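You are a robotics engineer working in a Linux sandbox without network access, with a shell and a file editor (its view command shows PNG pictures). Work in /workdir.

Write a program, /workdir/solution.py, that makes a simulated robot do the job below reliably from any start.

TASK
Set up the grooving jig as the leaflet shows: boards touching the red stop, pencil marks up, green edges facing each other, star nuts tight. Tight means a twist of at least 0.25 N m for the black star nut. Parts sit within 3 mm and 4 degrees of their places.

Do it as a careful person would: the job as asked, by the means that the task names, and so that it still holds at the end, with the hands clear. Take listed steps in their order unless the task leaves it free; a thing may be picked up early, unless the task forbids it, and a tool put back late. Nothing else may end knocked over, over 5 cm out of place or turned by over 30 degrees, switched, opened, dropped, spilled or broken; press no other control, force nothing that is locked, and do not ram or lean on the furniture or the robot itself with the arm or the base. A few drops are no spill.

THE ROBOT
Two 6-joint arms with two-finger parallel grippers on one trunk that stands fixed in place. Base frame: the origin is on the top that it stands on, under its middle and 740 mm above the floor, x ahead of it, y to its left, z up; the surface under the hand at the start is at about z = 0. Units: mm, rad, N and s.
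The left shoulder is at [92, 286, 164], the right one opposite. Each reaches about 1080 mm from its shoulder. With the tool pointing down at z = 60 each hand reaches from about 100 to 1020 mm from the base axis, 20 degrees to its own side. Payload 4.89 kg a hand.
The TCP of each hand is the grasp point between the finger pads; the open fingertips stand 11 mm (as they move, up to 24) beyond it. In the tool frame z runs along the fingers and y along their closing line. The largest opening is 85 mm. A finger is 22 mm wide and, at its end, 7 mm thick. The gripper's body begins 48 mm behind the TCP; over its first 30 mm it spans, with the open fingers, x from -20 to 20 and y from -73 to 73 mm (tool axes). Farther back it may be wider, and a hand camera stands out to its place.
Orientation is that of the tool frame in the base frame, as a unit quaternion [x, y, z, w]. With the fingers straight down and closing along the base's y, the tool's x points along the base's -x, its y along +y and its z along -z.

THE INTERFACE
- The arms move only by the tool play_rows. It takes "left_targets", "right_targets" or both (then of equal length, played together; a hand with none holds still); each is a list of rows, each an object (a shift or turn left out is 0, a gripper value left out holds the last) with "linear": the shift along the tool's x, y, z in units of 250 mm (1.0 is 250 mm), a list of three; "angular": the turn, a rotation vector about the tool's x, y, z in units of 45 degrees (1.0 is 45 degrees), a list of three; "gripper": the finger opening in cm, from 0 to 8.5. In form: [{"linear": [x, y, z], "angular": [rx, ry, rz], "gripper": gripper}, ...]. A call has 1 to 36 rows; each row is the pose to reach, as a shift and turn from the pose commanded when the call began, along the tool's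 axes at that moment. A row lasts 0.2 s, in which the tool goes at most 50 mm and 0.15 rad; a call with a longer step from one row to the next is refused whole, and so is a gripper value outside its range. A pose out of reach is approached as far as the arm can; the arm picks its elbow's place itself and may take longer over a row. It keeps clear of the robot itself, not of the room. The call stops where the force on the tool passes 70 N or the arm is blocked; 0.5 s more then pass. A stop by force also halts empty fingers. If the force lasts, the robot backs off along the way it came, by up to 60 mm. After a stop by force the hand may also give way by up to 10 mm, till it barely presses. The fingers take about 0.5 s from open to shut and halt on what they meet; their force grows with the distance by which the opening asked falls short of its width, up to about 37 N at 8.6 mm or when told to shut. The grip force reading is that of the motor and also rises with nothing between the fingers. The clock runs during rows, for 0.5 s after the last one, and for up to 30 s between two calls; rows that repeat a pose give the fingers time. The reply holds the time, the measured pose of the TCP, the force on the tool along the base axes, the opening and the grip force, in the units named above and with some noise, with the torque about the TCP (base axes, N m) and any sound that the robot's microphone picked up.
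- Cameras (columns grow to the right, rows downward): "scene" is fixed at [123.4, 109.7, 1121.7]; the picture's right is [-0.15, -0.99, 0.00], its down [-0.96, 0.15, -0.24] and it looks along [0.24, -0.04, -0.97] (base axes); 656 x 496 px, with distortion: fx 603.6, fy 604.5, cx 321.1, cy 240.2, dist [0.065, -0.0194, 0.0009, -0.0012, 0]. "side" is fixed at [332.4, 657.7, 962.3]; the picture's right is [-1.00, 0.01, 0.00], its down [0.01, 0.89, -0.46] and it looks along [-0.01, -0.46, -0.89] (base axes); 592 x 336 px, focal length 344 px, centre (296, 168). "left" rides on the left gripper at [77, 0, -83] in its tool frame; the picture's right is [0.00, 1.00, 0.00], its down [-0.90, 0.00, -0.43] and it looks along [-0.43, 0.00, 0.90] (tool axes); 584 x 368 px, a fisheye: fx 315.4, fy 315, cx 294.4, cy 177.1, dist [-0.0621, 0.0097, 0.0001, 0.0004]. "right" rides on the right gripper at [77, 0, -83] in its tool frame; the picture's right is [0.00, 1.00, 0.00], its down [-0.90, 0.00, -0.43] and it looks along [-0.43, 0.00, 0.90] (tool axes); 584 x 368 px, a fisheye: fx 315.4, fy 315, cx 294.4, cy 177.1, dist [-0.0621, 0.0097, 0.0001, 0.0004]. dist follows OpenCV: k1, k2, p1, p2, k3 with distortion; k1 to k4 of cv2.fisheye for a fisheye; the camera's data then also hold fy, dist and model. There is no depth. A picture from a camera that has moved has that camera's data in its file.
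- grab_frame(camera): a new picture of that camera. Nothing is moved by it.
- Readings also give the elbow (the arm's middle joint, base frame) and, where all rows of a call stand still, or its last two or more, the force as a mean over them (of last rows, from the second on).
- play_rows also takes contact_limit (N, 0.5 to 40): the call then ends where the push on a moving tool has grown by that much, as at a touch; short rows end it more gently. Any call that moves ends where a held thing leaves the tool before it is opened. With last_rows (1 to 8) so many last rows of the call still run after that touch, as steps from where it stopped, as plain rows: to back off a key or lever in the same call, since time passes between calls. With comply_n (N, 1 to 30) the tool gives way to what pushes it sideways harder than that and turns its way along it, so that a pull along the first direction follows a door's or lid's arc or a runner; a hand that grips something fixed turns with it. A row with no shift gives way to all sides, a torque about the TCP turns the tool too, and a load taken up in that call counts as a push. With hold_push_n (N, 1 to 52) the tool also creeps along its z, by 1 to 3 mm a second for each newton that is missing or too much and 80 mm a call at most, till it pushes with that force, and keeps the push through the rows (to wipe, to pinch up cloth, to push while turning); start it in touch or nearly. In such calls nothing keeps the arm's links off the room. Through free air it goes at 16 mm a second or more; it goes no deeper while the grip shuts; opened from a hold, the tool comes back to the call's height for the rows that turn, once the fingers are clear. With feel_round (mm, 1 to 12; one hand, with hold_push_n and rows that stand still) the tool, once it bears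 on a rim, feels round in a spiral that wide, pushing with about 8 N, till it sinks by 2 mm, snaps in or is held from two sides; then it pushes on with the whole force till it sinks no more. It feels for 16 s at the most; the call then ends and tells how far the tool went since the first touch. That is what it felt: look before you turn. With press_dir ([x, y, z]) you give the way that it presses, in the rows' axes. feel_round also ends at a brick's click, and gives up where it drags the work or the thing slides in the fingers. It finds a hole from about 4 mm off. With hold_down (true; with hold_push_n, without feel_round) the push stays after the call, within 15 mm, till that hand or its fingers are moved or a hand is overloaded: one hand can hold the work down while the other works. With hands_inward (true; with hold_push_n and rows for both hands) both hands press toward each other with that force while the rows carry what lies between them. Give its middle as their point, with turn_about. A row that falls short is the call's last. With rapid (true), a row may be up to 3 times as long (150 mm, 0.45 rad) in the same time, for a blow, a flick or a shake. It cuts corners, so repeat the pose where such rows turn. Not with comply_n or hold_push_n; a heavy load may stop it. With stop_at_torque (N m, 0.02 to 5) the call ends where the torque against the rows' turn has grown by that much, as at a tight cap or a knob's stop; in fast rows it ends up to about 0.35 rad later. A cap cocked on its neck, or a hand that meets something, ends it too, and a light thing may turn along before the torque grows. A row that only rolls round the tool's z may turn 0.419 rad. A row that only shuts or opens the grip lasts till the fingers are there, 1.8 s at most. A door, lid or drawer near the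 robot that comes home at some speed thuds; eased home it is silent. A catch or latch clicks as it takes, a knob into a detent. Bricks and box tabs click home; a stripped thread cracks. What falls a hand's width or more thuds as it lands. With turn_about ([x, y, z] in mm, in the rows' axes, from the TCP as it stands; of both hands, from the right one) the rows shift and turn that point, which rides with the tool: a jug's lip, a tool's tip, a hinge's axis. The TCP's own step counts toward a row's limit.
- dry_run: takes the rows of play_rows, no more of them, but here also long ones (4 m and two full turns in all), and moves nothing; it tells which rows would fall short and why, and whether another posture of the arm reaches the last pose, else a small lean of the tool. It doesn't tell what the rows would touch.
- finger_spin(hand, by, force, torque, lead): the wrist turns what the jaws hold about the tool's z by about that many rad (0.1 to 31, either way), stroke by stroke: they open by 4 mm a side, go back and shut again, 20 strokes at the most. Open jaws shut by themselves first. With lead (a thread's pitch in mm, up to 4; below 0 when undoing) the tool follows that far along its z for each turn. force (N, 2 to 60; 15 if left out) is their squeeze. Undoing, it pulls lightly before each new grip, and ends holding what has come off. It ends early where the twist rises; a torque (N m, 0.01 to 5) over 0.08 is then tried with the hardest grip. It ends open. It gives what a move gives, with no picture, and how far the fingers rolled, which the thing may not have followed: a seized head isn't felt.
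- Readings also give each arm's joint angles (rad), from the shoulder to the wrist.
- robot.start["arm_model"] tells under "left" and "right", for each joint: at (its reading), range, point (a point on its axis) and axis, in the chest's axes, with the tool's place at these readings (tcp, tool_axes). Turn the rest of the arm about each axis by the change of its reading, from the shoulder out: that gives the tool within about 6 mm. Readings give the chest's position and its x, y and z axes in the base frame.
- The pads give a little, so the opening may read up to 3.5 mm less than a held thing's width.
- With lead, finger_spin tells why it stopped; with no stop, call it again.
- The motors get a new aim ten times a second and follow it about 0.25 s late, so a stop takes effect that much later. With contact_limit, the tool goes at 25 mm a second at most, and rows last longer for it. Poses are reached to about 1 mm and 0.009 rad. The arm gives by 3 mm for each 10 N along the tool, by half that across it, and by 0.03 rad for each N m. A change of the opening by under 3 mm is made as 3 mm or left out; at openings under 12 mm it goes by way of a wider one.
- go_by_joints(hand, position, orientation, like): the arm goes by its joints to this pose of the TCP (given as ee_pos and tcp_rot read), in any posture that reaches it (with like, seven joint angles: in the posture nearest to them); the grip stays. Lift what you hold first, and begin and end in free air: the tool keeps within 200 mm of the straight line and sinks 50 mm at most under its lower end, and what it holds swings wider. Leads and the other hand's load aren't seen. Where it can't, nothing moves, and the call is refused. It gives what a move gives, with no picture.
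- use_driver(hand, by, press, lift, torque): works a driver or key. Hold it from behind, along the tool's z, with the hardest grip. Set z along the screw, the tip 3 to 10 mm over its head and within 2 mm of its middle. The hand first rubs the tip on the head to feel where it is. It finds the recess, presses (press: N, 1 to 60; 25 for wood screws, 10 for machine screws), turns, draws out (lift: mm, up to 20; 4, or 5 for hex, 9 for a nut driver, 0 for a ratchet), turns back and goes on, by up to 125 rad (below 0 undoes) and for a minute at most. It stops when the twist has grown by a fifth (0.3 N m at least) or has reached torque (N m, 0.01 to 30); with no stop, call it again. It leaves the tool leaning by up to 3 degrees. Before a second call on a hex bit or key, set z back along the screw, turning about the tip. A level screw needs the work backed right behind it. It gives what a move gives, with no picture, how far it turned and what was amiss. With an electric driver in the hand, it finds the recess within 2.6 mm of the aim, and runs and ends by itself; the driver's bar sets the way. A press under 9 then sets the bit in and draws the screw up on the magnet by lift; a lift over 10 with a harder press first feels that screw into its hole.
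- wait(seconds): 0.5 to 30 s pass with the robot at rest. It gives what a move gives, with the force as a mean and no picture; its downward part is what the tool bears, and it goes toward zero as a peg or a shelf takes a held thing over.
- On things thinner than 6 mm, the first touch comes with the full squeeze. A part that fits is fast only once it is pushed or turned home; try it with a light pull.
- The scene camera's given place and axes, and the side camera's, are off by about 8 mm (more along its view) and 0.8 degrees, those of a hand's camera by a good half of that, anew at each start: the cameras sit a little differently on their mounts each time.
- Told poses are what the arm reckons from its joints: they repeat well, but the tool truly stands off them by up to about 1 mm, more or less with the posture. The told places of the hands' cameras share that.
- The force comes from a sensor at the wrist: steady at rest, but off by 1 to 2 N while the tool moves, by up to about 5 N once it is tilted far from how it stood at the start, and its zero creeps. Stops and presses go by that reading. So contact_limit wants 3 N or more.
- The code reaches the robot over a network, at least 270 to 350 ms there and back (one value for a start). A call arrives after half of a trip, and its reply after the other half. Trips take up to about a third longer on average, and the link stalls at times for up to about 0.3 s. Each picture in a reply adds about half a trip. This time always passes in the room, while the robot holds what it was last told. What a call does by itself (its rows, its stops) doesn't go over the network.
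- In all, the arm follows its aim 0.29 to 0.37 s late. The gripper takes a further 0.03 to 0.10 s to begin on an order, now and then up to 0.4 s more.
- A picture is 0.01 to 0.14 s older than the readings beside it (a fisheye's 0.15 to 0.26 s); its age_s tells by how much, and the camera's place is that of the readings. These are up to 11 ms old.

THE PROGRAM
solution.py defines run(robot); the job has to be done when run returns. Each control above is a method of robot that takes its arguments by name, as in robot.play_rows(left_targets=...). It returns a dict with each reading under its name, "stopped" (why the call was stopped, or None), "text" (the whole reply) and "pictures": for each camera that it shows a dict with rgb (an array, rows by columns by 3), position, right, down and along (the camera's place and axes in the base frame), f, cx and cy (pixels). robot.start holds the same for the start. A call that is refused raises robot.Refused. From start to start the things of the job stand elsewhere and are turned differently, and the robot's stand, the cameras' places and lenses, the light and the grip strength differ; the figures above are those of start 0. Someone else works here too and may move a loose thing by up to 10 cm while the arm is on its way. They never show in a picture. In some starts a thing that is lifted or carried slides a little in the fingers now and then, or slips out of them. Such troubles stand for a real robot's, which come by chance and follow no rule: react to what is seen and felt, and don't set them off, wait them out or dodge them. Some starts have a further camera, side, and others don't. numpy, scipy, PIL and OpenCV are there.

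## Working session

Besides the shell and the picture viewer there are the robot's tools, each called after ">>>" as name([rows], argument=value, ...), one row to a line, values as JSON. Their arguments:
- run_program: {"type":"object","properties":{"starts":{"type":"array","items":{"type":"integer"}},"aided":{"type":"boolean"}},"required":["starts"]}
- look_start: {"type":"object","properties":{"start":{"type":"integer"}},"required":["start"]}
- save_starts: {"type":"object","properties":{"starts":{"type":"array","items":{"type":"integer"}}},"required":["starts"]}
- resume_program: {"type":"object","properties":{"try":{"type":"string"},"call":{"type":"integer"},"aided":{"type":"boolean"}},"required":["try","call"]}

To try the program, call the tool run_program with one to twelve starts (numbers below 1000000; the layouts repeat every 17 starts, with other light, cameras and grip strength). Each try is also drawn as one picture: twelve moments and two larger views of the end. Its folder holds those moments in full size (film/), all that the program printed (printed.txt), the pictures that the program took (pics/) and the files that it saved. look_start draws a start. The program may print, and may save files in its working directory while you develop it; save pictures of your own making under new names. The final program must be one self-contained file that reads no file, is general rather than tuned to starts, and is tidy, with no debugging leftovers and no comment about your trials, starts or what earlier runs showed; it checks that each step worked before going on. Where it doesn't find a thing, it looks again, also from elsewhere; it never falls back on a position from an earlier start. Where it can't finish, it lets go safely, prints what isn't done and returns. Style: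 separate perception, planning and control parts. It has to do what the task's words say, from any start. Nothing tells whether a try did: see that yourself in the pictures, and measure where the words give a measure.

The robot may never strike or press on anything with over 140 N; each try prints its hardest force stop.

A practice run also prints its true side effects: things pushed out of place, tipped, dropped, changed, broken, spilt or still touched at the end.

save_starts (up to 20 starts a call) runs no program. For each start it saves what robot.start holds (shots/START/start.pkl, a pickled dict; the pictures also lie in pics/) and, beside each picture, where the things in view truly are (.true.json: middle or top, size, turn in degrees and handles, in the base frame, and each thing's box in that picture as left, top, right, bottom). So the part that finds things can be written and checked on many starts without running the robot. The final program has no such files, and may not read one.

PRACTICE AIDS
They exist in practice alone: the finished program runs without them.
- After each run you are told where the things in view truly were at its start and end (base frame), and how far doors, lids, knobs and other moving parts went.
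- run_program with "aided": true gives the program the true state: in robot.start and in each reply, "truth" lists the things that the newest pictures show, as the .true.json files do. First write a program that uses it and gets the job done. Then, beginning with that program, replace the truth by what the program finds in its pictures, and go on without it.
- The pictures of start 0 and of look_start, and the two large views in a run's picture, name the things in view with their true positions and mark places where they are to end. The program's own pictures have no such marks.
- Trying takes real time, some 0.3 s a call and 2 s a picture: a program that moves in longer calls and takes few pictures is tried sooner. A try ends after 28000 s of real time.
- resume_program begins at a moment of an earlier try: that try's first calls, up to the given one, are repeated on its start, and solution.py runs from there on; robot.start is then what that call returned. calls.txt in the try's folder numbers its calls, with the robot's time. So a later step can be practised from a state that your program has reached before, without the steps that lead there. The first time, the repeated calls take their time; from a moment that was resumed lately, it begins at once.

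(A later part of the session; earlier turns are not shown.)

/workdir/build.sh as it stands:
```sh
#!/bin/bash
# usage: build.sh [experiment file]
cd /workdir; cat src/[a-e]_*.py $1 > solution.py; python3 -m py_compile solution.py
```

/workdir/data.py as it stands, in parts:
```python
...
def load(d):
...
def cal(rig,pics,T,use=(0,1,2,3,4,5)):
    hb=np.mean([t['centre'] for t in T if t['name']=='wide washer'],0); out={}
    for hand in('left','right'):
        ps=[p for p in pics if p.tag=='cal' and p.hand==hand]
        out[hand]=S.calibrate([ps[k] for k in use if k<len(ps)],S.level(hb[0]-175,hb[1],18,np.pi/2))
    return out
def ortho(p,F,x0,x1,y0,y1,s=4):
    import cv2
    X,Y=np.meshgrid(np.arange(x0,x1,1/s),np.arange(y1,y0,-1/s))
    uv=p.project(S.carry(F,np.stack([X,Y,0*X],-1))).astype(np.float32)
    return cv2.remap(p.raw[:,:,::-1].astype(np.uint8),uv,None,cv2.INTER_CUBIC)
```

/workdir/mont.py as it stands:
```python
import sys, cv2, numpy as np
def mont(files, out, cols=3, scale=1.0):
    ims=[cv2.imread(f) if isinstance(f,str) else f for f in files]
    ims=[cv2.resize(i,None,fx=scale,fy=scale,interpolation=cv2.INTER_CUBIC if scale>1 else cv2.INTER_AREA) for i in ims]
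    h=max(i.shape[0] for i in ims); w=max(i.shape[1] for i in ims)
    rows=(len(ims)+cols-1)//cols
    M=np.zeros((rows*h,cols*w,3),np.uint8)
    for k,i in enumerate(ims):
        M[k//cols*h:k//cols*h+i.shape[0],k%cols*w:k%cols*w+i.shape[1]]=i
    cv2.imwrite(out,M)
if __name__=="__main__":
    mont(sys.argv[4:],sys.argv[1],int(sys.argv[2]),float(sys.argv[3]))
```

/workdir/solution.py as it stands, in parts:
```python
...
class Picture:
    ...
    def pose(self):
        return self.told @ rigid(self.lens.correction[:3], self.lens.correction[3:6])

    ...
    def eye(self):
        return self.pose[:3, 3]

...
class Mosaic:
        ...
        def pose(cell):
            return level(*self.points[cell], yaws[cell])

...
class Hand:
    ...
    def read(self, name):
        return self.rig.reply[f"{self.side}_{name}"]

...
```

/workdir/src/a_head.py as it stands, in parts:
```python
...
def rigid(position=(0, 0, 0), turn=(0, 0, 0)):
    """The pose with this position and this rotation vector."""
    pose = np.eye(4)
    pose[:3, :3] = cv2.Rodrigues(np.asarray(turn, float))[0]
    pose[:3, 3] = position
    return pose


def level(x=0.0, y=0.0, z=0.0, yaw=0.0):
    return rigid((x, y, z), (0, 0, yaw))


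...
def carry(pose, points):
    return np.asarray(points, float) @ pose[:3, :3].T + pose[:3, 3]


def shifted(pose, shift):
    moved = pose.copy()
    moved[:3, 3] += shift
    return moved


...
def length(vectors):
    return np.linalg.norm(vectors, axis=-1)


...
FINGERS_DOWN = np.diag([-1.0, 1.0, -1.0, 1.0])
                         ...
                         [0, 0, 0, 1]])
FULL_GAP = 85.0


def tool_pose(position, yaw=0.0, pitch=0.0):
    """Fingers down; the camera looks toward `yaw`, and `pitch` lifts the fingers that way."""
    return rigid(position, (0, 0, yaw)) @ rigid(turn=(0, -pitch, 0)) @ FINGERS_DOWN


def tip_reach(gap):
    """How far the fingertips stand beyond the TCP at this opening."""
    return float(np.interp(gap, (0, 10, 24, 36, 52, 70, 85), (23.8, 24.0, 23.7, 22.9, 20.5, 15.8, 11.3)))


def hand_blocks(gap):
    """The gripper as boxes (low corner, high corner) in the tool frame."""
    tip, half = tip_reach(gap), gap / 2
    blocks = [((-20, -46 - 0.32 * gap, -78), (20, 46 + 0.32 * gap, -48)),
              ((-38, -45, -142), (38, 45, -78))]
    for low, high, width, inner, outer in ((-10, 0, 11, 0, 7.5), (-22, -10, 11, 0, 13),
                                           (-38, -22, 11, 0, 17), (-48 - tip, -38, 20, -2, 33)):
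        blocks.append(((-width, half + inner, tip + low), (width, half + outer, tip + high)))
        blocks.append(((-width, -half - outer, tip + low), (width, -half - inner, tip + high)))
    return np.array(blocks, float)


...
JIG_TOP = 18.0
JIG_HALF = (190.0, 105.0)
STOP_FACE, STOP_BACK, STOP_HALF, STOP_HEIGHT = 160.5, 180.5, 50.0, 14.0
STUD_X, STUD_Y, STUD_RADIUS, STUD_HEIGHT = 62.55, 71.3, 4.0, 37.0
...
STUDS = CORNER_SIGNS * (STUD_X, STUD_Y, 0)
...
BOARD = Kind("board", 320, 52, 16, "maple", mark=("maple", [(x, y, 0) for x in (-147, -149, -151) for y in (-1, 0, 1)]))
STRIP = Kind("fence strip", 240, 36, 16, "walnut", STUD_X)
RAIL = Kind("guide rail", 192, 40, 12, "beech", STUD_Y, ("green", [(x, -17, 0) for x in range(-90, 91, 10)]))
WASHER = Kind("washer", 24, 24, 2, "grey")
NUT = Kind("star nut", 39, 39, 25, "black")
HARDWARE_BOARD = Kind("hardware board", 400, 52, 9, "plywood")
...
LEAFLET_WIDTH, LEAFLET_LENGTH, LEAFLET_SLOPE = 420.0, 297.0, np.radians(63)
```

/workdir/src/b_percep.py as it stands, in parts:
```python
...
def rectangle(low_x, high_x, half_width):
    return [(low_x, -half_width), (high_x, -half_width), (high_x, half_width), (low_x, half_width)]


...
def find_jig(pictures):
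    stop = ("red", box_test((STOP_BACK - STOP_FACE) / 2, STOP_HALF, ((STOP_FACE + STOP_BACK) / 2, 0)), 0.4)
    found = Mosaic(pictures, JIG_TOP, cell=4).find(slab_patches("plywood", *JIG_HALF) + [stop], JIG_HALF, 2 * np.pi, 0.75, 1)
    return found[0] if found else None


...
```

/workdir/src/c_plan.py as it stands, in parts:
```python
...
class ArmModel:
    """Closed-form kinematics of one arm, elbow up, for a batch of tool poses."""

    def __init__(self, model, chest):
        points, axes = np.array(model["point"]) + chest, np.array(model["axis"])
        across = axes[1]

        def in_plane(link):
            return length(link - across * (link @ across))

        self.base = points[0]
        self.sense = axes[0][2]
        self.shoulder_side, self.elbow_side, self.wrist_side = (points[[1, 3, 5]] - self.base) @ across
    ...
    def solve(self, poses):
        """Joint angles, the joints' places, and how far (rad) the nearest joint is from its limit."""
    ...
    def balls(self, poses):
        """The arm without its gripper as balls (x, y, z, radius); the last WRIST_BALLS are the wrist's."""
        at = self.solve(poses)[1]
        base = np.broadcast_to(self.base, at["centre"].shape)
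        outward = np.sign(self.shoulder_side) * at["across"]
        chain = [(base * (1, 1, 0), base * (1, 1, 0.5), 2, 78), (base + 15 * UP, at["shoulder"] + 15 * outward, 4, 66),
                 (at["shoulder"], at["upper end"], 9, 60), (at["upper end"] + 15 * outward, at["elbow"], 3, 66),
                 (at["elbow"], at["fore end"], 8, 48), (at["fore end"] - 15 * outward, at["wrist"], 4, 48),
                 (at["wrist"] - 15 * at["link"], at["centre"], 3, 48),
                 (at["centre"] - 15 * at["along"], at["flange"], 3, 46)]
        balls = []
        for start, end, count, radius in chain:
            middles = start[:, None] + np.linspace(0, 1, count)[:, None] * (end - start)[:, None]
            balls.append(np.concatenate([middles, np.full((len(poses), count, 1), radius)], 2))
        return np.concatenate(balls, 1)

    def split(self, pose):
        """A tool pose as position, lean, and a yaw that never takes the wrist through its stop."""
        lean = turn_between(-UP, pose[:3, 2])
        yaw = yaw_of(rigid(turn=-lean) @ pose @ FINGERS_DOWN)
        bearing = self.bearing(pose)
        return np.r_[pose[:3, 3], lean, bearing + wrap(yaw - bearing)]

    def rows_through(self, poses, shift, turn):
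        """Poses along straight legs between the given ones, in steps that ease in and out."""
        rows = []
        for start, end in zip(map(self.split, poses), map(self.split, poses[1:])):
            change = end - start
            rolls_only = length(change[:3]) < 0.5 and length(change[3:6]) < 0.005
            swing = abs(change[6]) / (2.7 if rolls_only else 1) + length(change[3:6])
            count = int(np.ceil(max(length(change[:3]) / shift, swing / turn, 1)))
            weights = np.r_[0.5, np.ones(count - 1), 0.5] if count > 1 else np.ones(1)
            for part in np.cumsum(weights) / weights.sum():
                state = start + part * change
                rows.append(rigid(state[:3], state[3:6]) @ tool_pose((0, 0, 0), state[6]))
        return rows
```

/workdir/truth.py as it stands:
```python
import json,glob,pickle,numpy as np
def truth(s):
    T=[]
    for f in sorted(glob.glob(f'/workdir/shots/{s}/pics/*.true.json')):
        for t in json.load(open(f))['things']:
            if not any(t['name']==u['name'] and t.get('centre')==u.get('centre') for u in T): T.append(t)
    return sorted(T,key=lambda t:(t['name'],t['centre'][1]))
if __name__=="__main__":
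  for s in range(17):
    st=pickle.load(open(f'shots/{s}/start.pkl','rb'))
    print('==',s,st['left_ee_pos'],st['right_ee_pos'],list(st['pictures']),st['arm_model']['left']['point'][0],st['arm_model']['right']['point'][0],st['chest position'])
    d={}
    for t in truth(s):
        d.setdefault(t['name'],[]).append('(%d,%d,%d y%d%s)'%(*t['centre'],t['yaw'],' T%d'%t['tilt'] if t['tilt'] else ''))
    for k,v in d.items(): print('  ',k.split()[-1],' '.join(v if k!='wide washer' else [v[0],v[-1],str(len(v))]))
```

```bash
cd /workdir && python3 - <<'E'
s=open('src/c_plan.py').read()
s=s.replace('''        """The arm without its gripper as balls (x, y, z, radius); the last WRIST_BALLS are the wrist's."""''','''        """The arm without its gripper as balls (x, y, z, radius), from its foot to its flange."""''')
s+='''

class Boxes:
    """A set of boxes, made from (frame, blocks in that frame) pairs."""

    def __init__(self, groups):
        groups = [(frame, np.reshape(blocks, (-1, 2, 3))) for frame, blocks in groups]
        self.middles = np.concatenate([carry(frame, blocks.mean(1)) for frame, blocks in groups])
        self.axes = np.concatenate([np.tile(frame[:3, :3], (len(blocks), 1, 1)) for frame, blocks in groups])
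        self.halves = np.concatenate([(blocks[:, 1] - blocks[:, 0]) / 2 for _, blocks in groups])

    def gap_to_balls(self, balls):
        """The least distance to each set of balls."""
        local = np.einsum("bij,nkbi->nkbj", self.axes, balls[:, :, None, :3] - self.middles, optimize=True)
        return (length(np.maximum(abs(local) - self.halves, 0)) - balls[:, :, None, 3]).min((1, 2))

    def gap_to_boxes(self, poses, others):
        """A lower bound on the distance to other boxes, with this set carried to each of the poses."""
        axes = poses[:, None, :3, :3] @ self.axes
        offsets = others.middles - (self.middles @ poses[:, :3, :3].swapaxes(1, 2) + poses[:, None, :3, 3])[:, :, None]
        overlap = abs(np.einsum("nkij,bil->nkbjl", axes, others.axes, optimize=True))
        own = abs(offsets @ axes) - self.halves[:, None] - (overlap * others.halves[:, None]).sum(4)
        theirs = (abs(np.einsum("nkbi,bil->nkbl", offsets, others.axes, optimize=True)) - others.halves
                  - (overlap * self.halves[:, None, :, None]).sum(3))
        return np.maximum(own.max(3), theirs.max(3)).min((1, 2))


@dataclass(eq=False)
class Part:
    kind: Kind
    pose: np.ndarray
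    placed: bool = False


class Scene:
    """What is known to be on the table."""

    FIXTURES = [((-2000, -2000, -100), (2000, 2000, 0)), ((-150, -60, 0), (130, 60, 200)), ((-60, -45, 0), (45, 45, 1100))]
    UNSEEN = [((100, -800, 0), (900, 800, 70)), ((560, -450, 0), (900, 450, 270))]
    JIG_BLOCKS = [((-JIG_HALF[0], -JIG_HALF[1], -JIG_TOP), (*JIG_HALF, 0)),
                  ((STOP_FACE, -STOP_HALF, 0), (STOP_BACK, STOP_HALF, STOP_HEIGHT))]
    STUD_BLOCKS = [(stud - (STUD_RADIUS, STUD_RADIUS, 0), stud + (STUD_RADIUS, STUD_RADIUS, STUD_HEIGHT)) for stud in STUDS]

    def __init__(self):
        self.jig = self.leaflet = None
        self.parts = []

    def loose(self, kind):
        return [part for part in self.parts if part.kind is kind and not part.placed]

    def placed(self, kind):
        return [part for part in self.parts if part.kind is kind and part.placed]

    def obstacles(self, without=None):
        groups = [(np.eye(4), self.FIXTURES)] + [(part.pose, part.kind.block) for part in self.parts if part is not without]
        if self.jig is None:
            return Boxes(groups + [(np.eye(4), self.UNSEEN)])
        half = LEAFLET_WIDTH / 2 + 5
        sheet = self.leaflet @ rigid(turn=(0, -LEAFLET_SLOPE, 0)), ((0, -half, -200), (LEAFLET_LENGTH, half, 3))
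        return Boxes(groups + [(self.jig, self.JIG_BLOCKS + self.STUD_BLOCKS), sheet])


class Space:
    """The room that one arm has, with its fingers at some opening and perhaps a load in them."""

    MARGIN = 12.0

    def __init__(self, arm, obstacles, other_arm, gap, load=()):
        self.arm, self.obstacles, self.other_arm = arm, obstacles, other_arm
        self.body = Boxes([(np.eye(4), hand_blocks(gap)), (np.eye(4), CAMERA_BLOCK), *load])

    def clearance(self, poses):
        """The least distance to anything at each of these tool poses; below zero also out of reach."""
        poses = np.asarray(poses)
        balls = self.arm.balls(poses)
        near = np.concatenate([balls[:, :self.arm.BALLS_TO_ELBOW], np.tile(self.other_arm, (len(poses), 1, 1))], 1)
        near[..., :3] = (near[..., :3] - poses[:, None, :3, 3]) @ poses[:, :3, :3]
        between = length(balls[:, :, None, :3] - self.other_arm[:, :3]) - balls[:, :, None, 3] - self.other_arm[:, 3]
        gaps = [self.body.gap_to_boxes(poses, self.obstacles), self.body.gap_to_balls(near), between.min((1, 2)) - 15,
                self.obstacles.gap_to_balls(balls[:, self.arm.BALLS_OF_FOOT:]) - 5]
        return np.where(self.arm.solve(poses)[2] > 0.04, np.min(gaps, 0), -1e3)

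    def along(self, poses):
        return self.clearance(self.arm.rows_through(poses, 15, 0.08)).min()

    def route(self, start, goal):
        """Poses through which the tool gets clear from start to goal, or None."""
        ends = self.clearance([start, goal])
        if ends[1] < 0:
            return None
        needed = min(self.MARGIN, ends.min() - 1)
        for stops in self.detours(self.arm.split(start), self.arm.split(goal)):
            way = [self.arm.join(stop) for stop in stops] + [goal]
            if self.clearance(way).min() >= needed and self.along([start] + way) >= needed:
                return way
        return None

    @staticmethod
    def detours(start, goal):
        """Sets of stops on the way, the plainest first: none, then level at some height, then at random."""
        yield []
        for lift in (0, 50):
            above = [np.r_[end[:2], max(start[2], goal[2]) + lift, end[3:]] for end in (start, goal)]
            yield [stop for stop, end in zip(above, (start, goal)) if stop[2] > end[2] + 1]
        chance, cost = np.random.default_rng(0), np.array([1, 1, 2, 300, 300, 300, 150])
        for count, spread in ((1, 1.0), (2, 1.0), (2, 2.0)):
            options = start + np.sort(chance.uniform(0, 1, (120, count, 1)), 1) * (goal - start)
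            options += spread * chance.normal(0, (90, 90, 0, 0, 0, 0, 0.6), options.shape)
            options[..., 2] = max(start[2], goal[2]) + spread * abs(chance.normal(0, 40, options.shape[:2]))
            yield from sorted(options, key=lambda stops: length(np.diff([start, *stops, goal], axis=0) * cost).sum())
'''
s=s.replace('''            for part in np.cumsum(weights) / weights.sum():
                state = start + part * change
                rows.append(rigid(state[:3], state[3:6]) @ tool_pose((0, 0, 0), state[6]))
        return rows''','''            rows += [self.join(start + part * change) for part in np.cumsum(weights) / weights.sum()]
        return rows''')
s=s.replace('''    def rows_through(self''','''    @staticmethod
    def join(state):
        return rigid(state[:3], state[3:6]) @ level(yaw=state[6]) @ FINGERS_DOWN

    def rows_through(self''')
s=s.replace('''for a batch of tool poses."""
''','''for a batch of tool poses."""

    BALLS_OF_FOOT, BALLS_TO_ELBOW = 2, 22
''')
open('src/c_plan.py','w').write(s)
s=open('src/a_head.py').read()
s=s.replace("FULL_GAP = 85.0\n","CAMERA_BLOCK = ((20, -28, -120), (100, 28, -68))\nFULL_GAP = 85.0\n")
open('src/a_head.py','w').write(s)
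E
./build.sh; cat > t_plan.py <<'E'
import pickle,time,numpy as np,solution as S
from solution import *
from truth import truth
np.set_printoptions(precision=1,suppress=True,linewidth=200)
KIND={'maple':BOARD,'strip':STRIP,'rail':RAIL,'wide washer':WASHER,'star nut':NUT,'hardware':HARDWARE_BOARD}
def scene_of(s):
    T=[t for t in truth(s) if t['centre'][1]<680]; sc=Scene()
    for t in T:
        k=[v for n,v in KIND.items() if n in t['name']]
        if k: sc.parts.append(Part(k[0],level(*t['centre'][:2],t['centre'][2]+k[0].thickness/2,np.radians(t['yaw']))))
        if 'leaflet' in t['name']: sc.leaflet=level(t['centre'][0]-96.5,t['centre'][1],0,np.radians(t['yaw']+90))
    hb=sc.loose(HARDWARE_BOARD)[0].pose[:3,3]
    JX={0:(330,80),1:(330,-120),2:(330,-20),3:(330,80),4:(330,-120),5:(330,-120),6:(330,-120),7:(330,-120),8:(230,-70),9:(230,-20),10:(330,-20),11:(330,80),12:(330,80),13:(330,80),14:(280,130),15:(280,-70),16:(330,-20)}
    sc.jig=level(*JX[s],18,np.pi/2); return sc
if __name__=='__main__':
  st=pickle.load(open('shots/0/start.pkl','rb'))
  arms=[ArmModel(st['arm_model'][k],st['chest position']) for k in('left','right')]
  park=[tool_pose((300,720,400),0.8),tool_pose((300,-720,400),-0.8)]
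  for s in range(17):
    sc=scene_of(s); out=[]
    for p in sc.parts:
        k=p.kind
        if k not in(BOARD,STRIP,RAIL): continue
        best=None
        for off in (0,15,-15,30,-30,45,-45,60,-60,75,-75):
            for a in (0,1):
                sp=Space(arms[a],sc.obstacles(p),arms[1-a].balls(park[1-a][None])[0],k.width+14)
                for f in (0,np.pi):
                    G=p.pose@tool_pose((off,0,tip_reach(k.width)-9),f)
                    c=sp.clearance([G,shifted(G,(0,0,80))]).min()
                    if c>2 and (best is None or abs(off)==abs(best[0])): best=(off,(best[1] if best else '')+'LR'[a])
        out.append('%s:%s%s'%(k.name[-5:],*(best or ('NONE',''))))
    print(s,' '.join(out))
E
time python3 t_plan.py
```

```text
0  rail:NONE  rail:30LLRR board:0LL board:0LL strip:NONE strip:0LL
1  rail:-75RR  rail:0RR board:0LLRR board:0LLRR strip:NONE strip:0LL
2  rail:0RR  rail:0RR board:0LLRR board:0LLRR strip:-15R strip:0L
3  rail:45R  rail:0LLRR board:0LL board:0LL strip:-45LLRRLLRR strip:0L
4  rail:0RR  rail:0RR board:15LLRR board:0LLRR strip:0R strip:0LL
5  rail:-45RR  rail:NONE board:0LLRR board:0LLRR strip:-30RR strip:0LLRR
6  rail:0RR  rail:0RR board:0LLRR board:0LLRR strip:NONE strip:0LRR
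7  rail:0RR  rail:0RR board:0LLRR board:0LLRR strip:-45RR strip:0LL
8  rail:NONE  rail:NONE board:0LLRR board:0L strip:NONE strip:0LL
9  rail:0RR  rail:NONE board:0LL board:0LL strip:-75LL strip:15LL
10  rail:75RR  rail:0RR board:0LLRR board:0L strip:-30R strip:0LL
11  rail:0RR  rail:0LLRR board:0LLRR board:0LL strip:-15LLRR strip:15LL
12  rail:0RR  rail:0RR board:0LLRR board:0LL strip:NONE strip:75LL
13  rail:75RR  rail:0LLRR board:0LL board:0LL strip:15LLRR strip:0LL
14  rail:NONE  rail:0LLRR board:0LL board:0LL strip:0LLRR strip:0LL
15  rail:NONE  rail:NONE board:0LLRR board:0L strip:NONE strip:60LL
16  rail:0RR  rail:15RR board:0LLRR board:0LL strip:-60RR strip:0LL
real	0m6.190s
user	0m6.318s
sys	0m0.056s
```

```bash
cd /workdir && sed -i "s/np.radians(t\['yaw'\]))))/np.radians(t['yaw']+(90 if k[0] is RAIL else 0)))))/" t_plan.py && python3 t_plan.py; python3 - <<'E'
import data,solution as S,numpy as np
for d in data.RUNS:
    s,rig,pics,T=data.load(d); j=S.find_jig([p for p in pics if p.tag=='survey']); print(s%17,j[:2,3],end='; ')
E
```

```text
0  rail:0RR  rail:0LLRR board:0LL board:0LL strip:NONE strip:0LL
1  rail:NONE  rail:0RR board:0LLRR board:0LLRR strip:NONE strip:0LL
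2  rail:0RR  rail:0RR board:0LLRR board:0LLRR strip:0R strip:0L
3  rail:30LL  rail:75LLRR board:0LL board:0LL strip:0LLRR strip:0L
4  rail:0RR  rail:0RR board:15LLRR board:0LLRR strip:0R strip:0LL
5  rail:0RR  rail:0RR board:0LLRR board:0LLRR strip:0RR strip:0LLRR
6  rail:0RR  rail:0RR board:0LLRR board:0LLRR strip:NONE strip:0LRR
7  rail:0RR  rail:0RR board:0LLRR board:0LLRR strip:-15RR strip:0LL
8  rail:-15RR  rail:-30RR board:0LLRR board:0L strip:NONE strip:0LL
9  rail:0RR  rail:-30RR board:0LL board:0LL strip:-75LL strip:15LL
10  rail:15RR  rail:0RR board:0LLRR board:0L strip:0R strip:0LL
11  rail:0RR  rail:0LLRR board:0LLRR board:0LL strip:-15LLRR strip:15LL
12  rail:0RR  rail:0RR board:0LLRR board:0LL strip:NONE strip:75LL
13  rail:-60RR  rail:45LLRR board:0LL board:0LL strip:15LLRR strip:0LL
14  rail:45LL  rail:0LLRR board:0LL board:0LL strip:0LLRR strip:0LL
15  rail:-75RR  rail:-60RR board:0LLRR board:0L strip:NONE strip:60LL
16  rail:0RR  rail:-15R board:0LLRR board:0LL strip:-60RR strip:0LL
1 [ 332. -120.]; 14 [280. 132.]; 16 [320. -24.]; 3 [328.  76.]; 15 [280. -68.]; 2 [328. -16.]; 6 [ 328. -120.]; 0 [332.  72.]; 7 [ 328. -124.]; 8 [280. -68.]; 9 [224. -24.]; 
```

```bash
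cd /workdir && python3 - <<'E'
import data,solution as S,numpy as np,cv2
from mont import mont
s,rig,pics,T=data.load('runs/006_start3'); data.cal(rig,pics,T)
out=[]
for p in [q for q in pics if q.tag=='cal'][3:4]:
    F=p.tool@np.array([[0,0,1,11],[1,0,0,0],[0,1,0,0],[0,0,0,1.]])
    im=data.ortho(p,F,20,90,-50,25,7); im=np.clip(im.astype(float)**0.6*11,0,255).astype(np.uint8)
    for lo,hi in S.hand_blocks(85):
        cv2.rectangle(im,(int((lo[1]-20)*7),int((25-lo[2])*7)),(int((hi[1]-20)*7),int((25-hi[2])*7)),(0,0,255),1)
    out+= [im,p.raw[:,:,::-1].astype(np.uint8)]
mont(out,'v/finger.png',2)
E
```

```text
(no output)
```

View /workdir/v/finger.png

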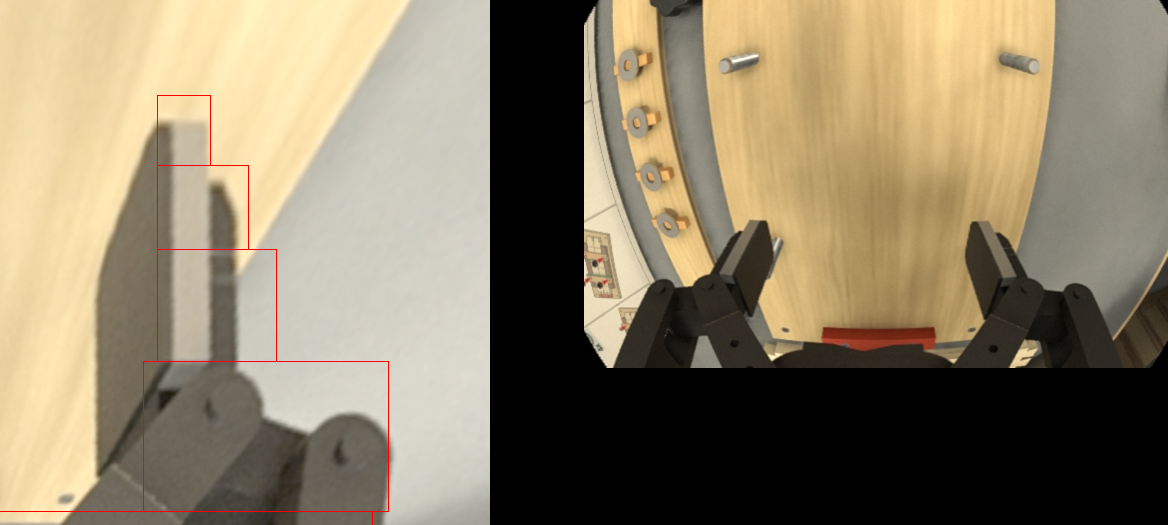

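```bash
cd /workdir && python3 - <<'E'
s=open('src/a_head.py').read()
s=s.replace('''    for low, high, width, inner, outer in ((-10, 0, 11, 0, 7.5), (-22, -10, 11, 0, 13),
                                           (-38, -22, 11, 0, 17), (-48 - tip, -38, 20, -2, 33)):''','''    for low, high, width, inner, outer in ((-12, 0, 11, 0, 8), (-24, -12, 11, 0, 12.5),
                                           (-38, -24, 11, 0, 15), (-48 - tip, -38, 20, -2, 33)):''')
open('src/a_head.py','w').write(s)
s=open('t_plan.py').read()
s=s.replace("k.width+14","k.width+8").replace("8:(230,-70)","8:(280,-70)")
open('t_plan.py','w').write(s)
E
./build.sh; python3 t_plan.py | grep NONE; python3 - <<'E'
import sys; sys.path.insert(0,'/workdir')
from t_plan import *
st=pickle.load(open('shots/0/start.pkl','rb'))
arms=[ArmModel(st['arm_model'][k],st['chest position']) for k in('left','right')]
park=[tool_pose((300,720,400),0.8),tool_pose((300,-720,400),-0.8)]
def comp(self,poses):
        poses = np.asarray(poses)
        balls = self.arm.balls(poses)
        near = np.concatenate([balls[:, :self.arm.BALLS_TO_ELBOW], np.tile(self.other_arm, (len(poses), 1, 1))], 1)
        near[..., :3] = (near[..., :3] - poses[:, None, :3, 3]) @ poses[:, :3, :3]
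        between = length(balls[:, :, None, :3] - self.other_arm[:, :3]) - balls[:, :, None, 3] - self.other_arm[:, 3]
        gaps = [self.body.gap_to_boxes(poses, self.obstacles), self.body.gap_to_balls(near), between.min((1, 2)) - 15,
                self.obstacles.gap_to_balls(balls[:, self.arm.BALLS_OF_FOOT:]) - 5,100*self.arm.solve(poses)[2]]
        return np.min(gaps,1), self.arm.solve(poses)[0][0]
for s,k,i in ((1,RAIL,0),(8,STRIP,0),(15,STRIP,0)):
    sc=scene_of(s); p=sc.loose(k)[i]
    for off in(-75,-40,0,40,75):
      for a in(0,1):
        sp=Space(arms[a],sc.obstacles(p),arms[1-a].balls(park[1-a][None])[0],k.width+8)
        G=p.pose@tool_pose((off,0,14),0); print(s,off,a,*comp(sp,[G,shifted(G,(0,0,80))]))
E
```

```text
1  rail:NONE  rail:0RR board:0LLRR board:0LLRR strip:NONE strip:0LL
8  rail:-15RR  rail:-30RR board:0LLRR board:0L strip:NONE strip:0LL
15  rail:-75RR  rail:-60RR board:0LLRR board:0L strip:NONE strip:60LL
1 -75 0 [  4.9  31.9 -44.1 -58.2 -25. ] [ 1.2  1.4  0.   1.4  1.6 -1.7]
1 -75 1 [  4.9  52.4 223.6 -17.6   3.4] [-1.1 -0.5  2.8  2.3  1.6  1.8]
1 -40 0 [  4.9  27.5 -48.6 -71.  -25. ] [ 1.3  1.4  0.   1.4  1.6 -1.7]
1 -40 1 [  4.9  19.8 197.1 -41.2  -1.1] [-1.3 -0.7  2.9  2.2  1.6  1.6]
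1 0 0 [  4.9  24.3 -38.9 -71.  -25. ] [ 1.3  1.5  0.   1.5  1.6 -1.6]
1 0 1 [  4.9 -19.  211.2 -22.3  -3.6] [-1.6 -1.   2.9  1.9  1.6  1.3]
1 40 0 [  4.9  10.7 -69.1 -71.  -25. ] [ 1.3  1.5  0.   1.5  1.6 -1.6]
1 40 1 [  4.9 -49.9 252.4  60.2  -2.8] [-2.  -1.4  2.9  1.5  1.6  0.9]
1 75 0 [  4.9   0.8 -90.3 -71.  -25. ] [ 1.4  1.5  0.   1.5  1.6 -1.6]
1 75 1 [  4.9 -60.8 389.6  25.4 -11.7] [-2.4 -1.6  2.9  1.3  1.6  0.5]
8 -75 0 [  3.1 -53.7 -80.2 -20.   92.3] [ 1.2  0.7  1.4  2.1  1.6 -2.1]
8 -75 1 [  3.1  29.1 458.9  93.1  -1.1] [-0.1 -0.8  2.9  2.1  1.6 -3.1]
8 -40 0 [  2.3 -44.7 -96.6 -10.9  96.5] [ 1.2  0.7  1.4  2.1  1.6 -2.1]
8 -40 1 [  2.3  -3.1 455.6  93.1  -2.6] [-0.1 -1.1  2.9  1.8  1.6 -3. ]
8 0 0 [  8.3 -35.5 -72.2  -0.5 101.5] [ 1.3  0.7  1.5  2.2  1.6 -2. ]
8 0 1 [  8.3 -36.7 449.9  93.1  -1.9] [ 0.  -1.4  2.9  1.5  1.6 -3. ]
8 40 0 [  8.3 -22.  -35.8   9.8 106.7] [ 1.3  0.7  1.5  2.2  1.6 -2. ]
8 40 1 [  8.3 -60.5 447.   93.1  -8.9] [ 0.2 -1.5  2.9  1.3  1.6 -2.8]
8 75 0 [  8.3  -6.4  -2.2  18.6 111.4] [ 1.4  0.7  1.5  2.2  1.6 -1.9]
8 75 1 [  8.3 -54.  446.7  93.1  -7. ] [ 0.4 -1.5  2.9  1.4  1.6 -2.5]
15 -75 0 [  8.3 -20.9 -40.   -0.9 111.8] [1.3 0.7 1.4 2.1 1.6 1.2]
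15 -75 1 [  8.3 -66.  463.5 -51.4 -27. ] [-0.3 -1.9  2.8  0.9  1.6 -0.2]
15 -40 0 [  8.3 -36.  -73.8  -8.3 109.5] [1.3 0.7 1.4 2.1 1.6 1.2]
15 -40 1 [  8.3 -66.  453.   16.8 -17.2] [-0.3 -1.8  2.8  1.1  1.6 -0.2]
15 0 0 [   8.3  -50.4 -107.9  -16.9  106. ] [1.2 0.7 1.4 2.1 1.6 1.1]
15 0 1 [  8.3 -57.1 459.6  93.1  -2.3] [-0.2 -1.3  2.9  1.6  1.6 -0.1]
15 40 0 [  8.3 -63.4 -84.7 -25.7 101.7] [1.2 0.8 1.3 2.1 1.6 1.1]
15 40 1 [  8.3 -37.8 449.3  93.1  -1.9] [-0.2 -0.9  2.9  2.   1.6 -0.1]
15 75 0 [  8.3 -55.8 -57.1 -33.4  97.1] [1.1 0.8 1.3 2.1 1.6 1. ]
15 75 1 [  8.3  -2.8 418.8  93.1   1.7] [-0.2 -0.6  2.8  2.2  1.6 -0.1]
```

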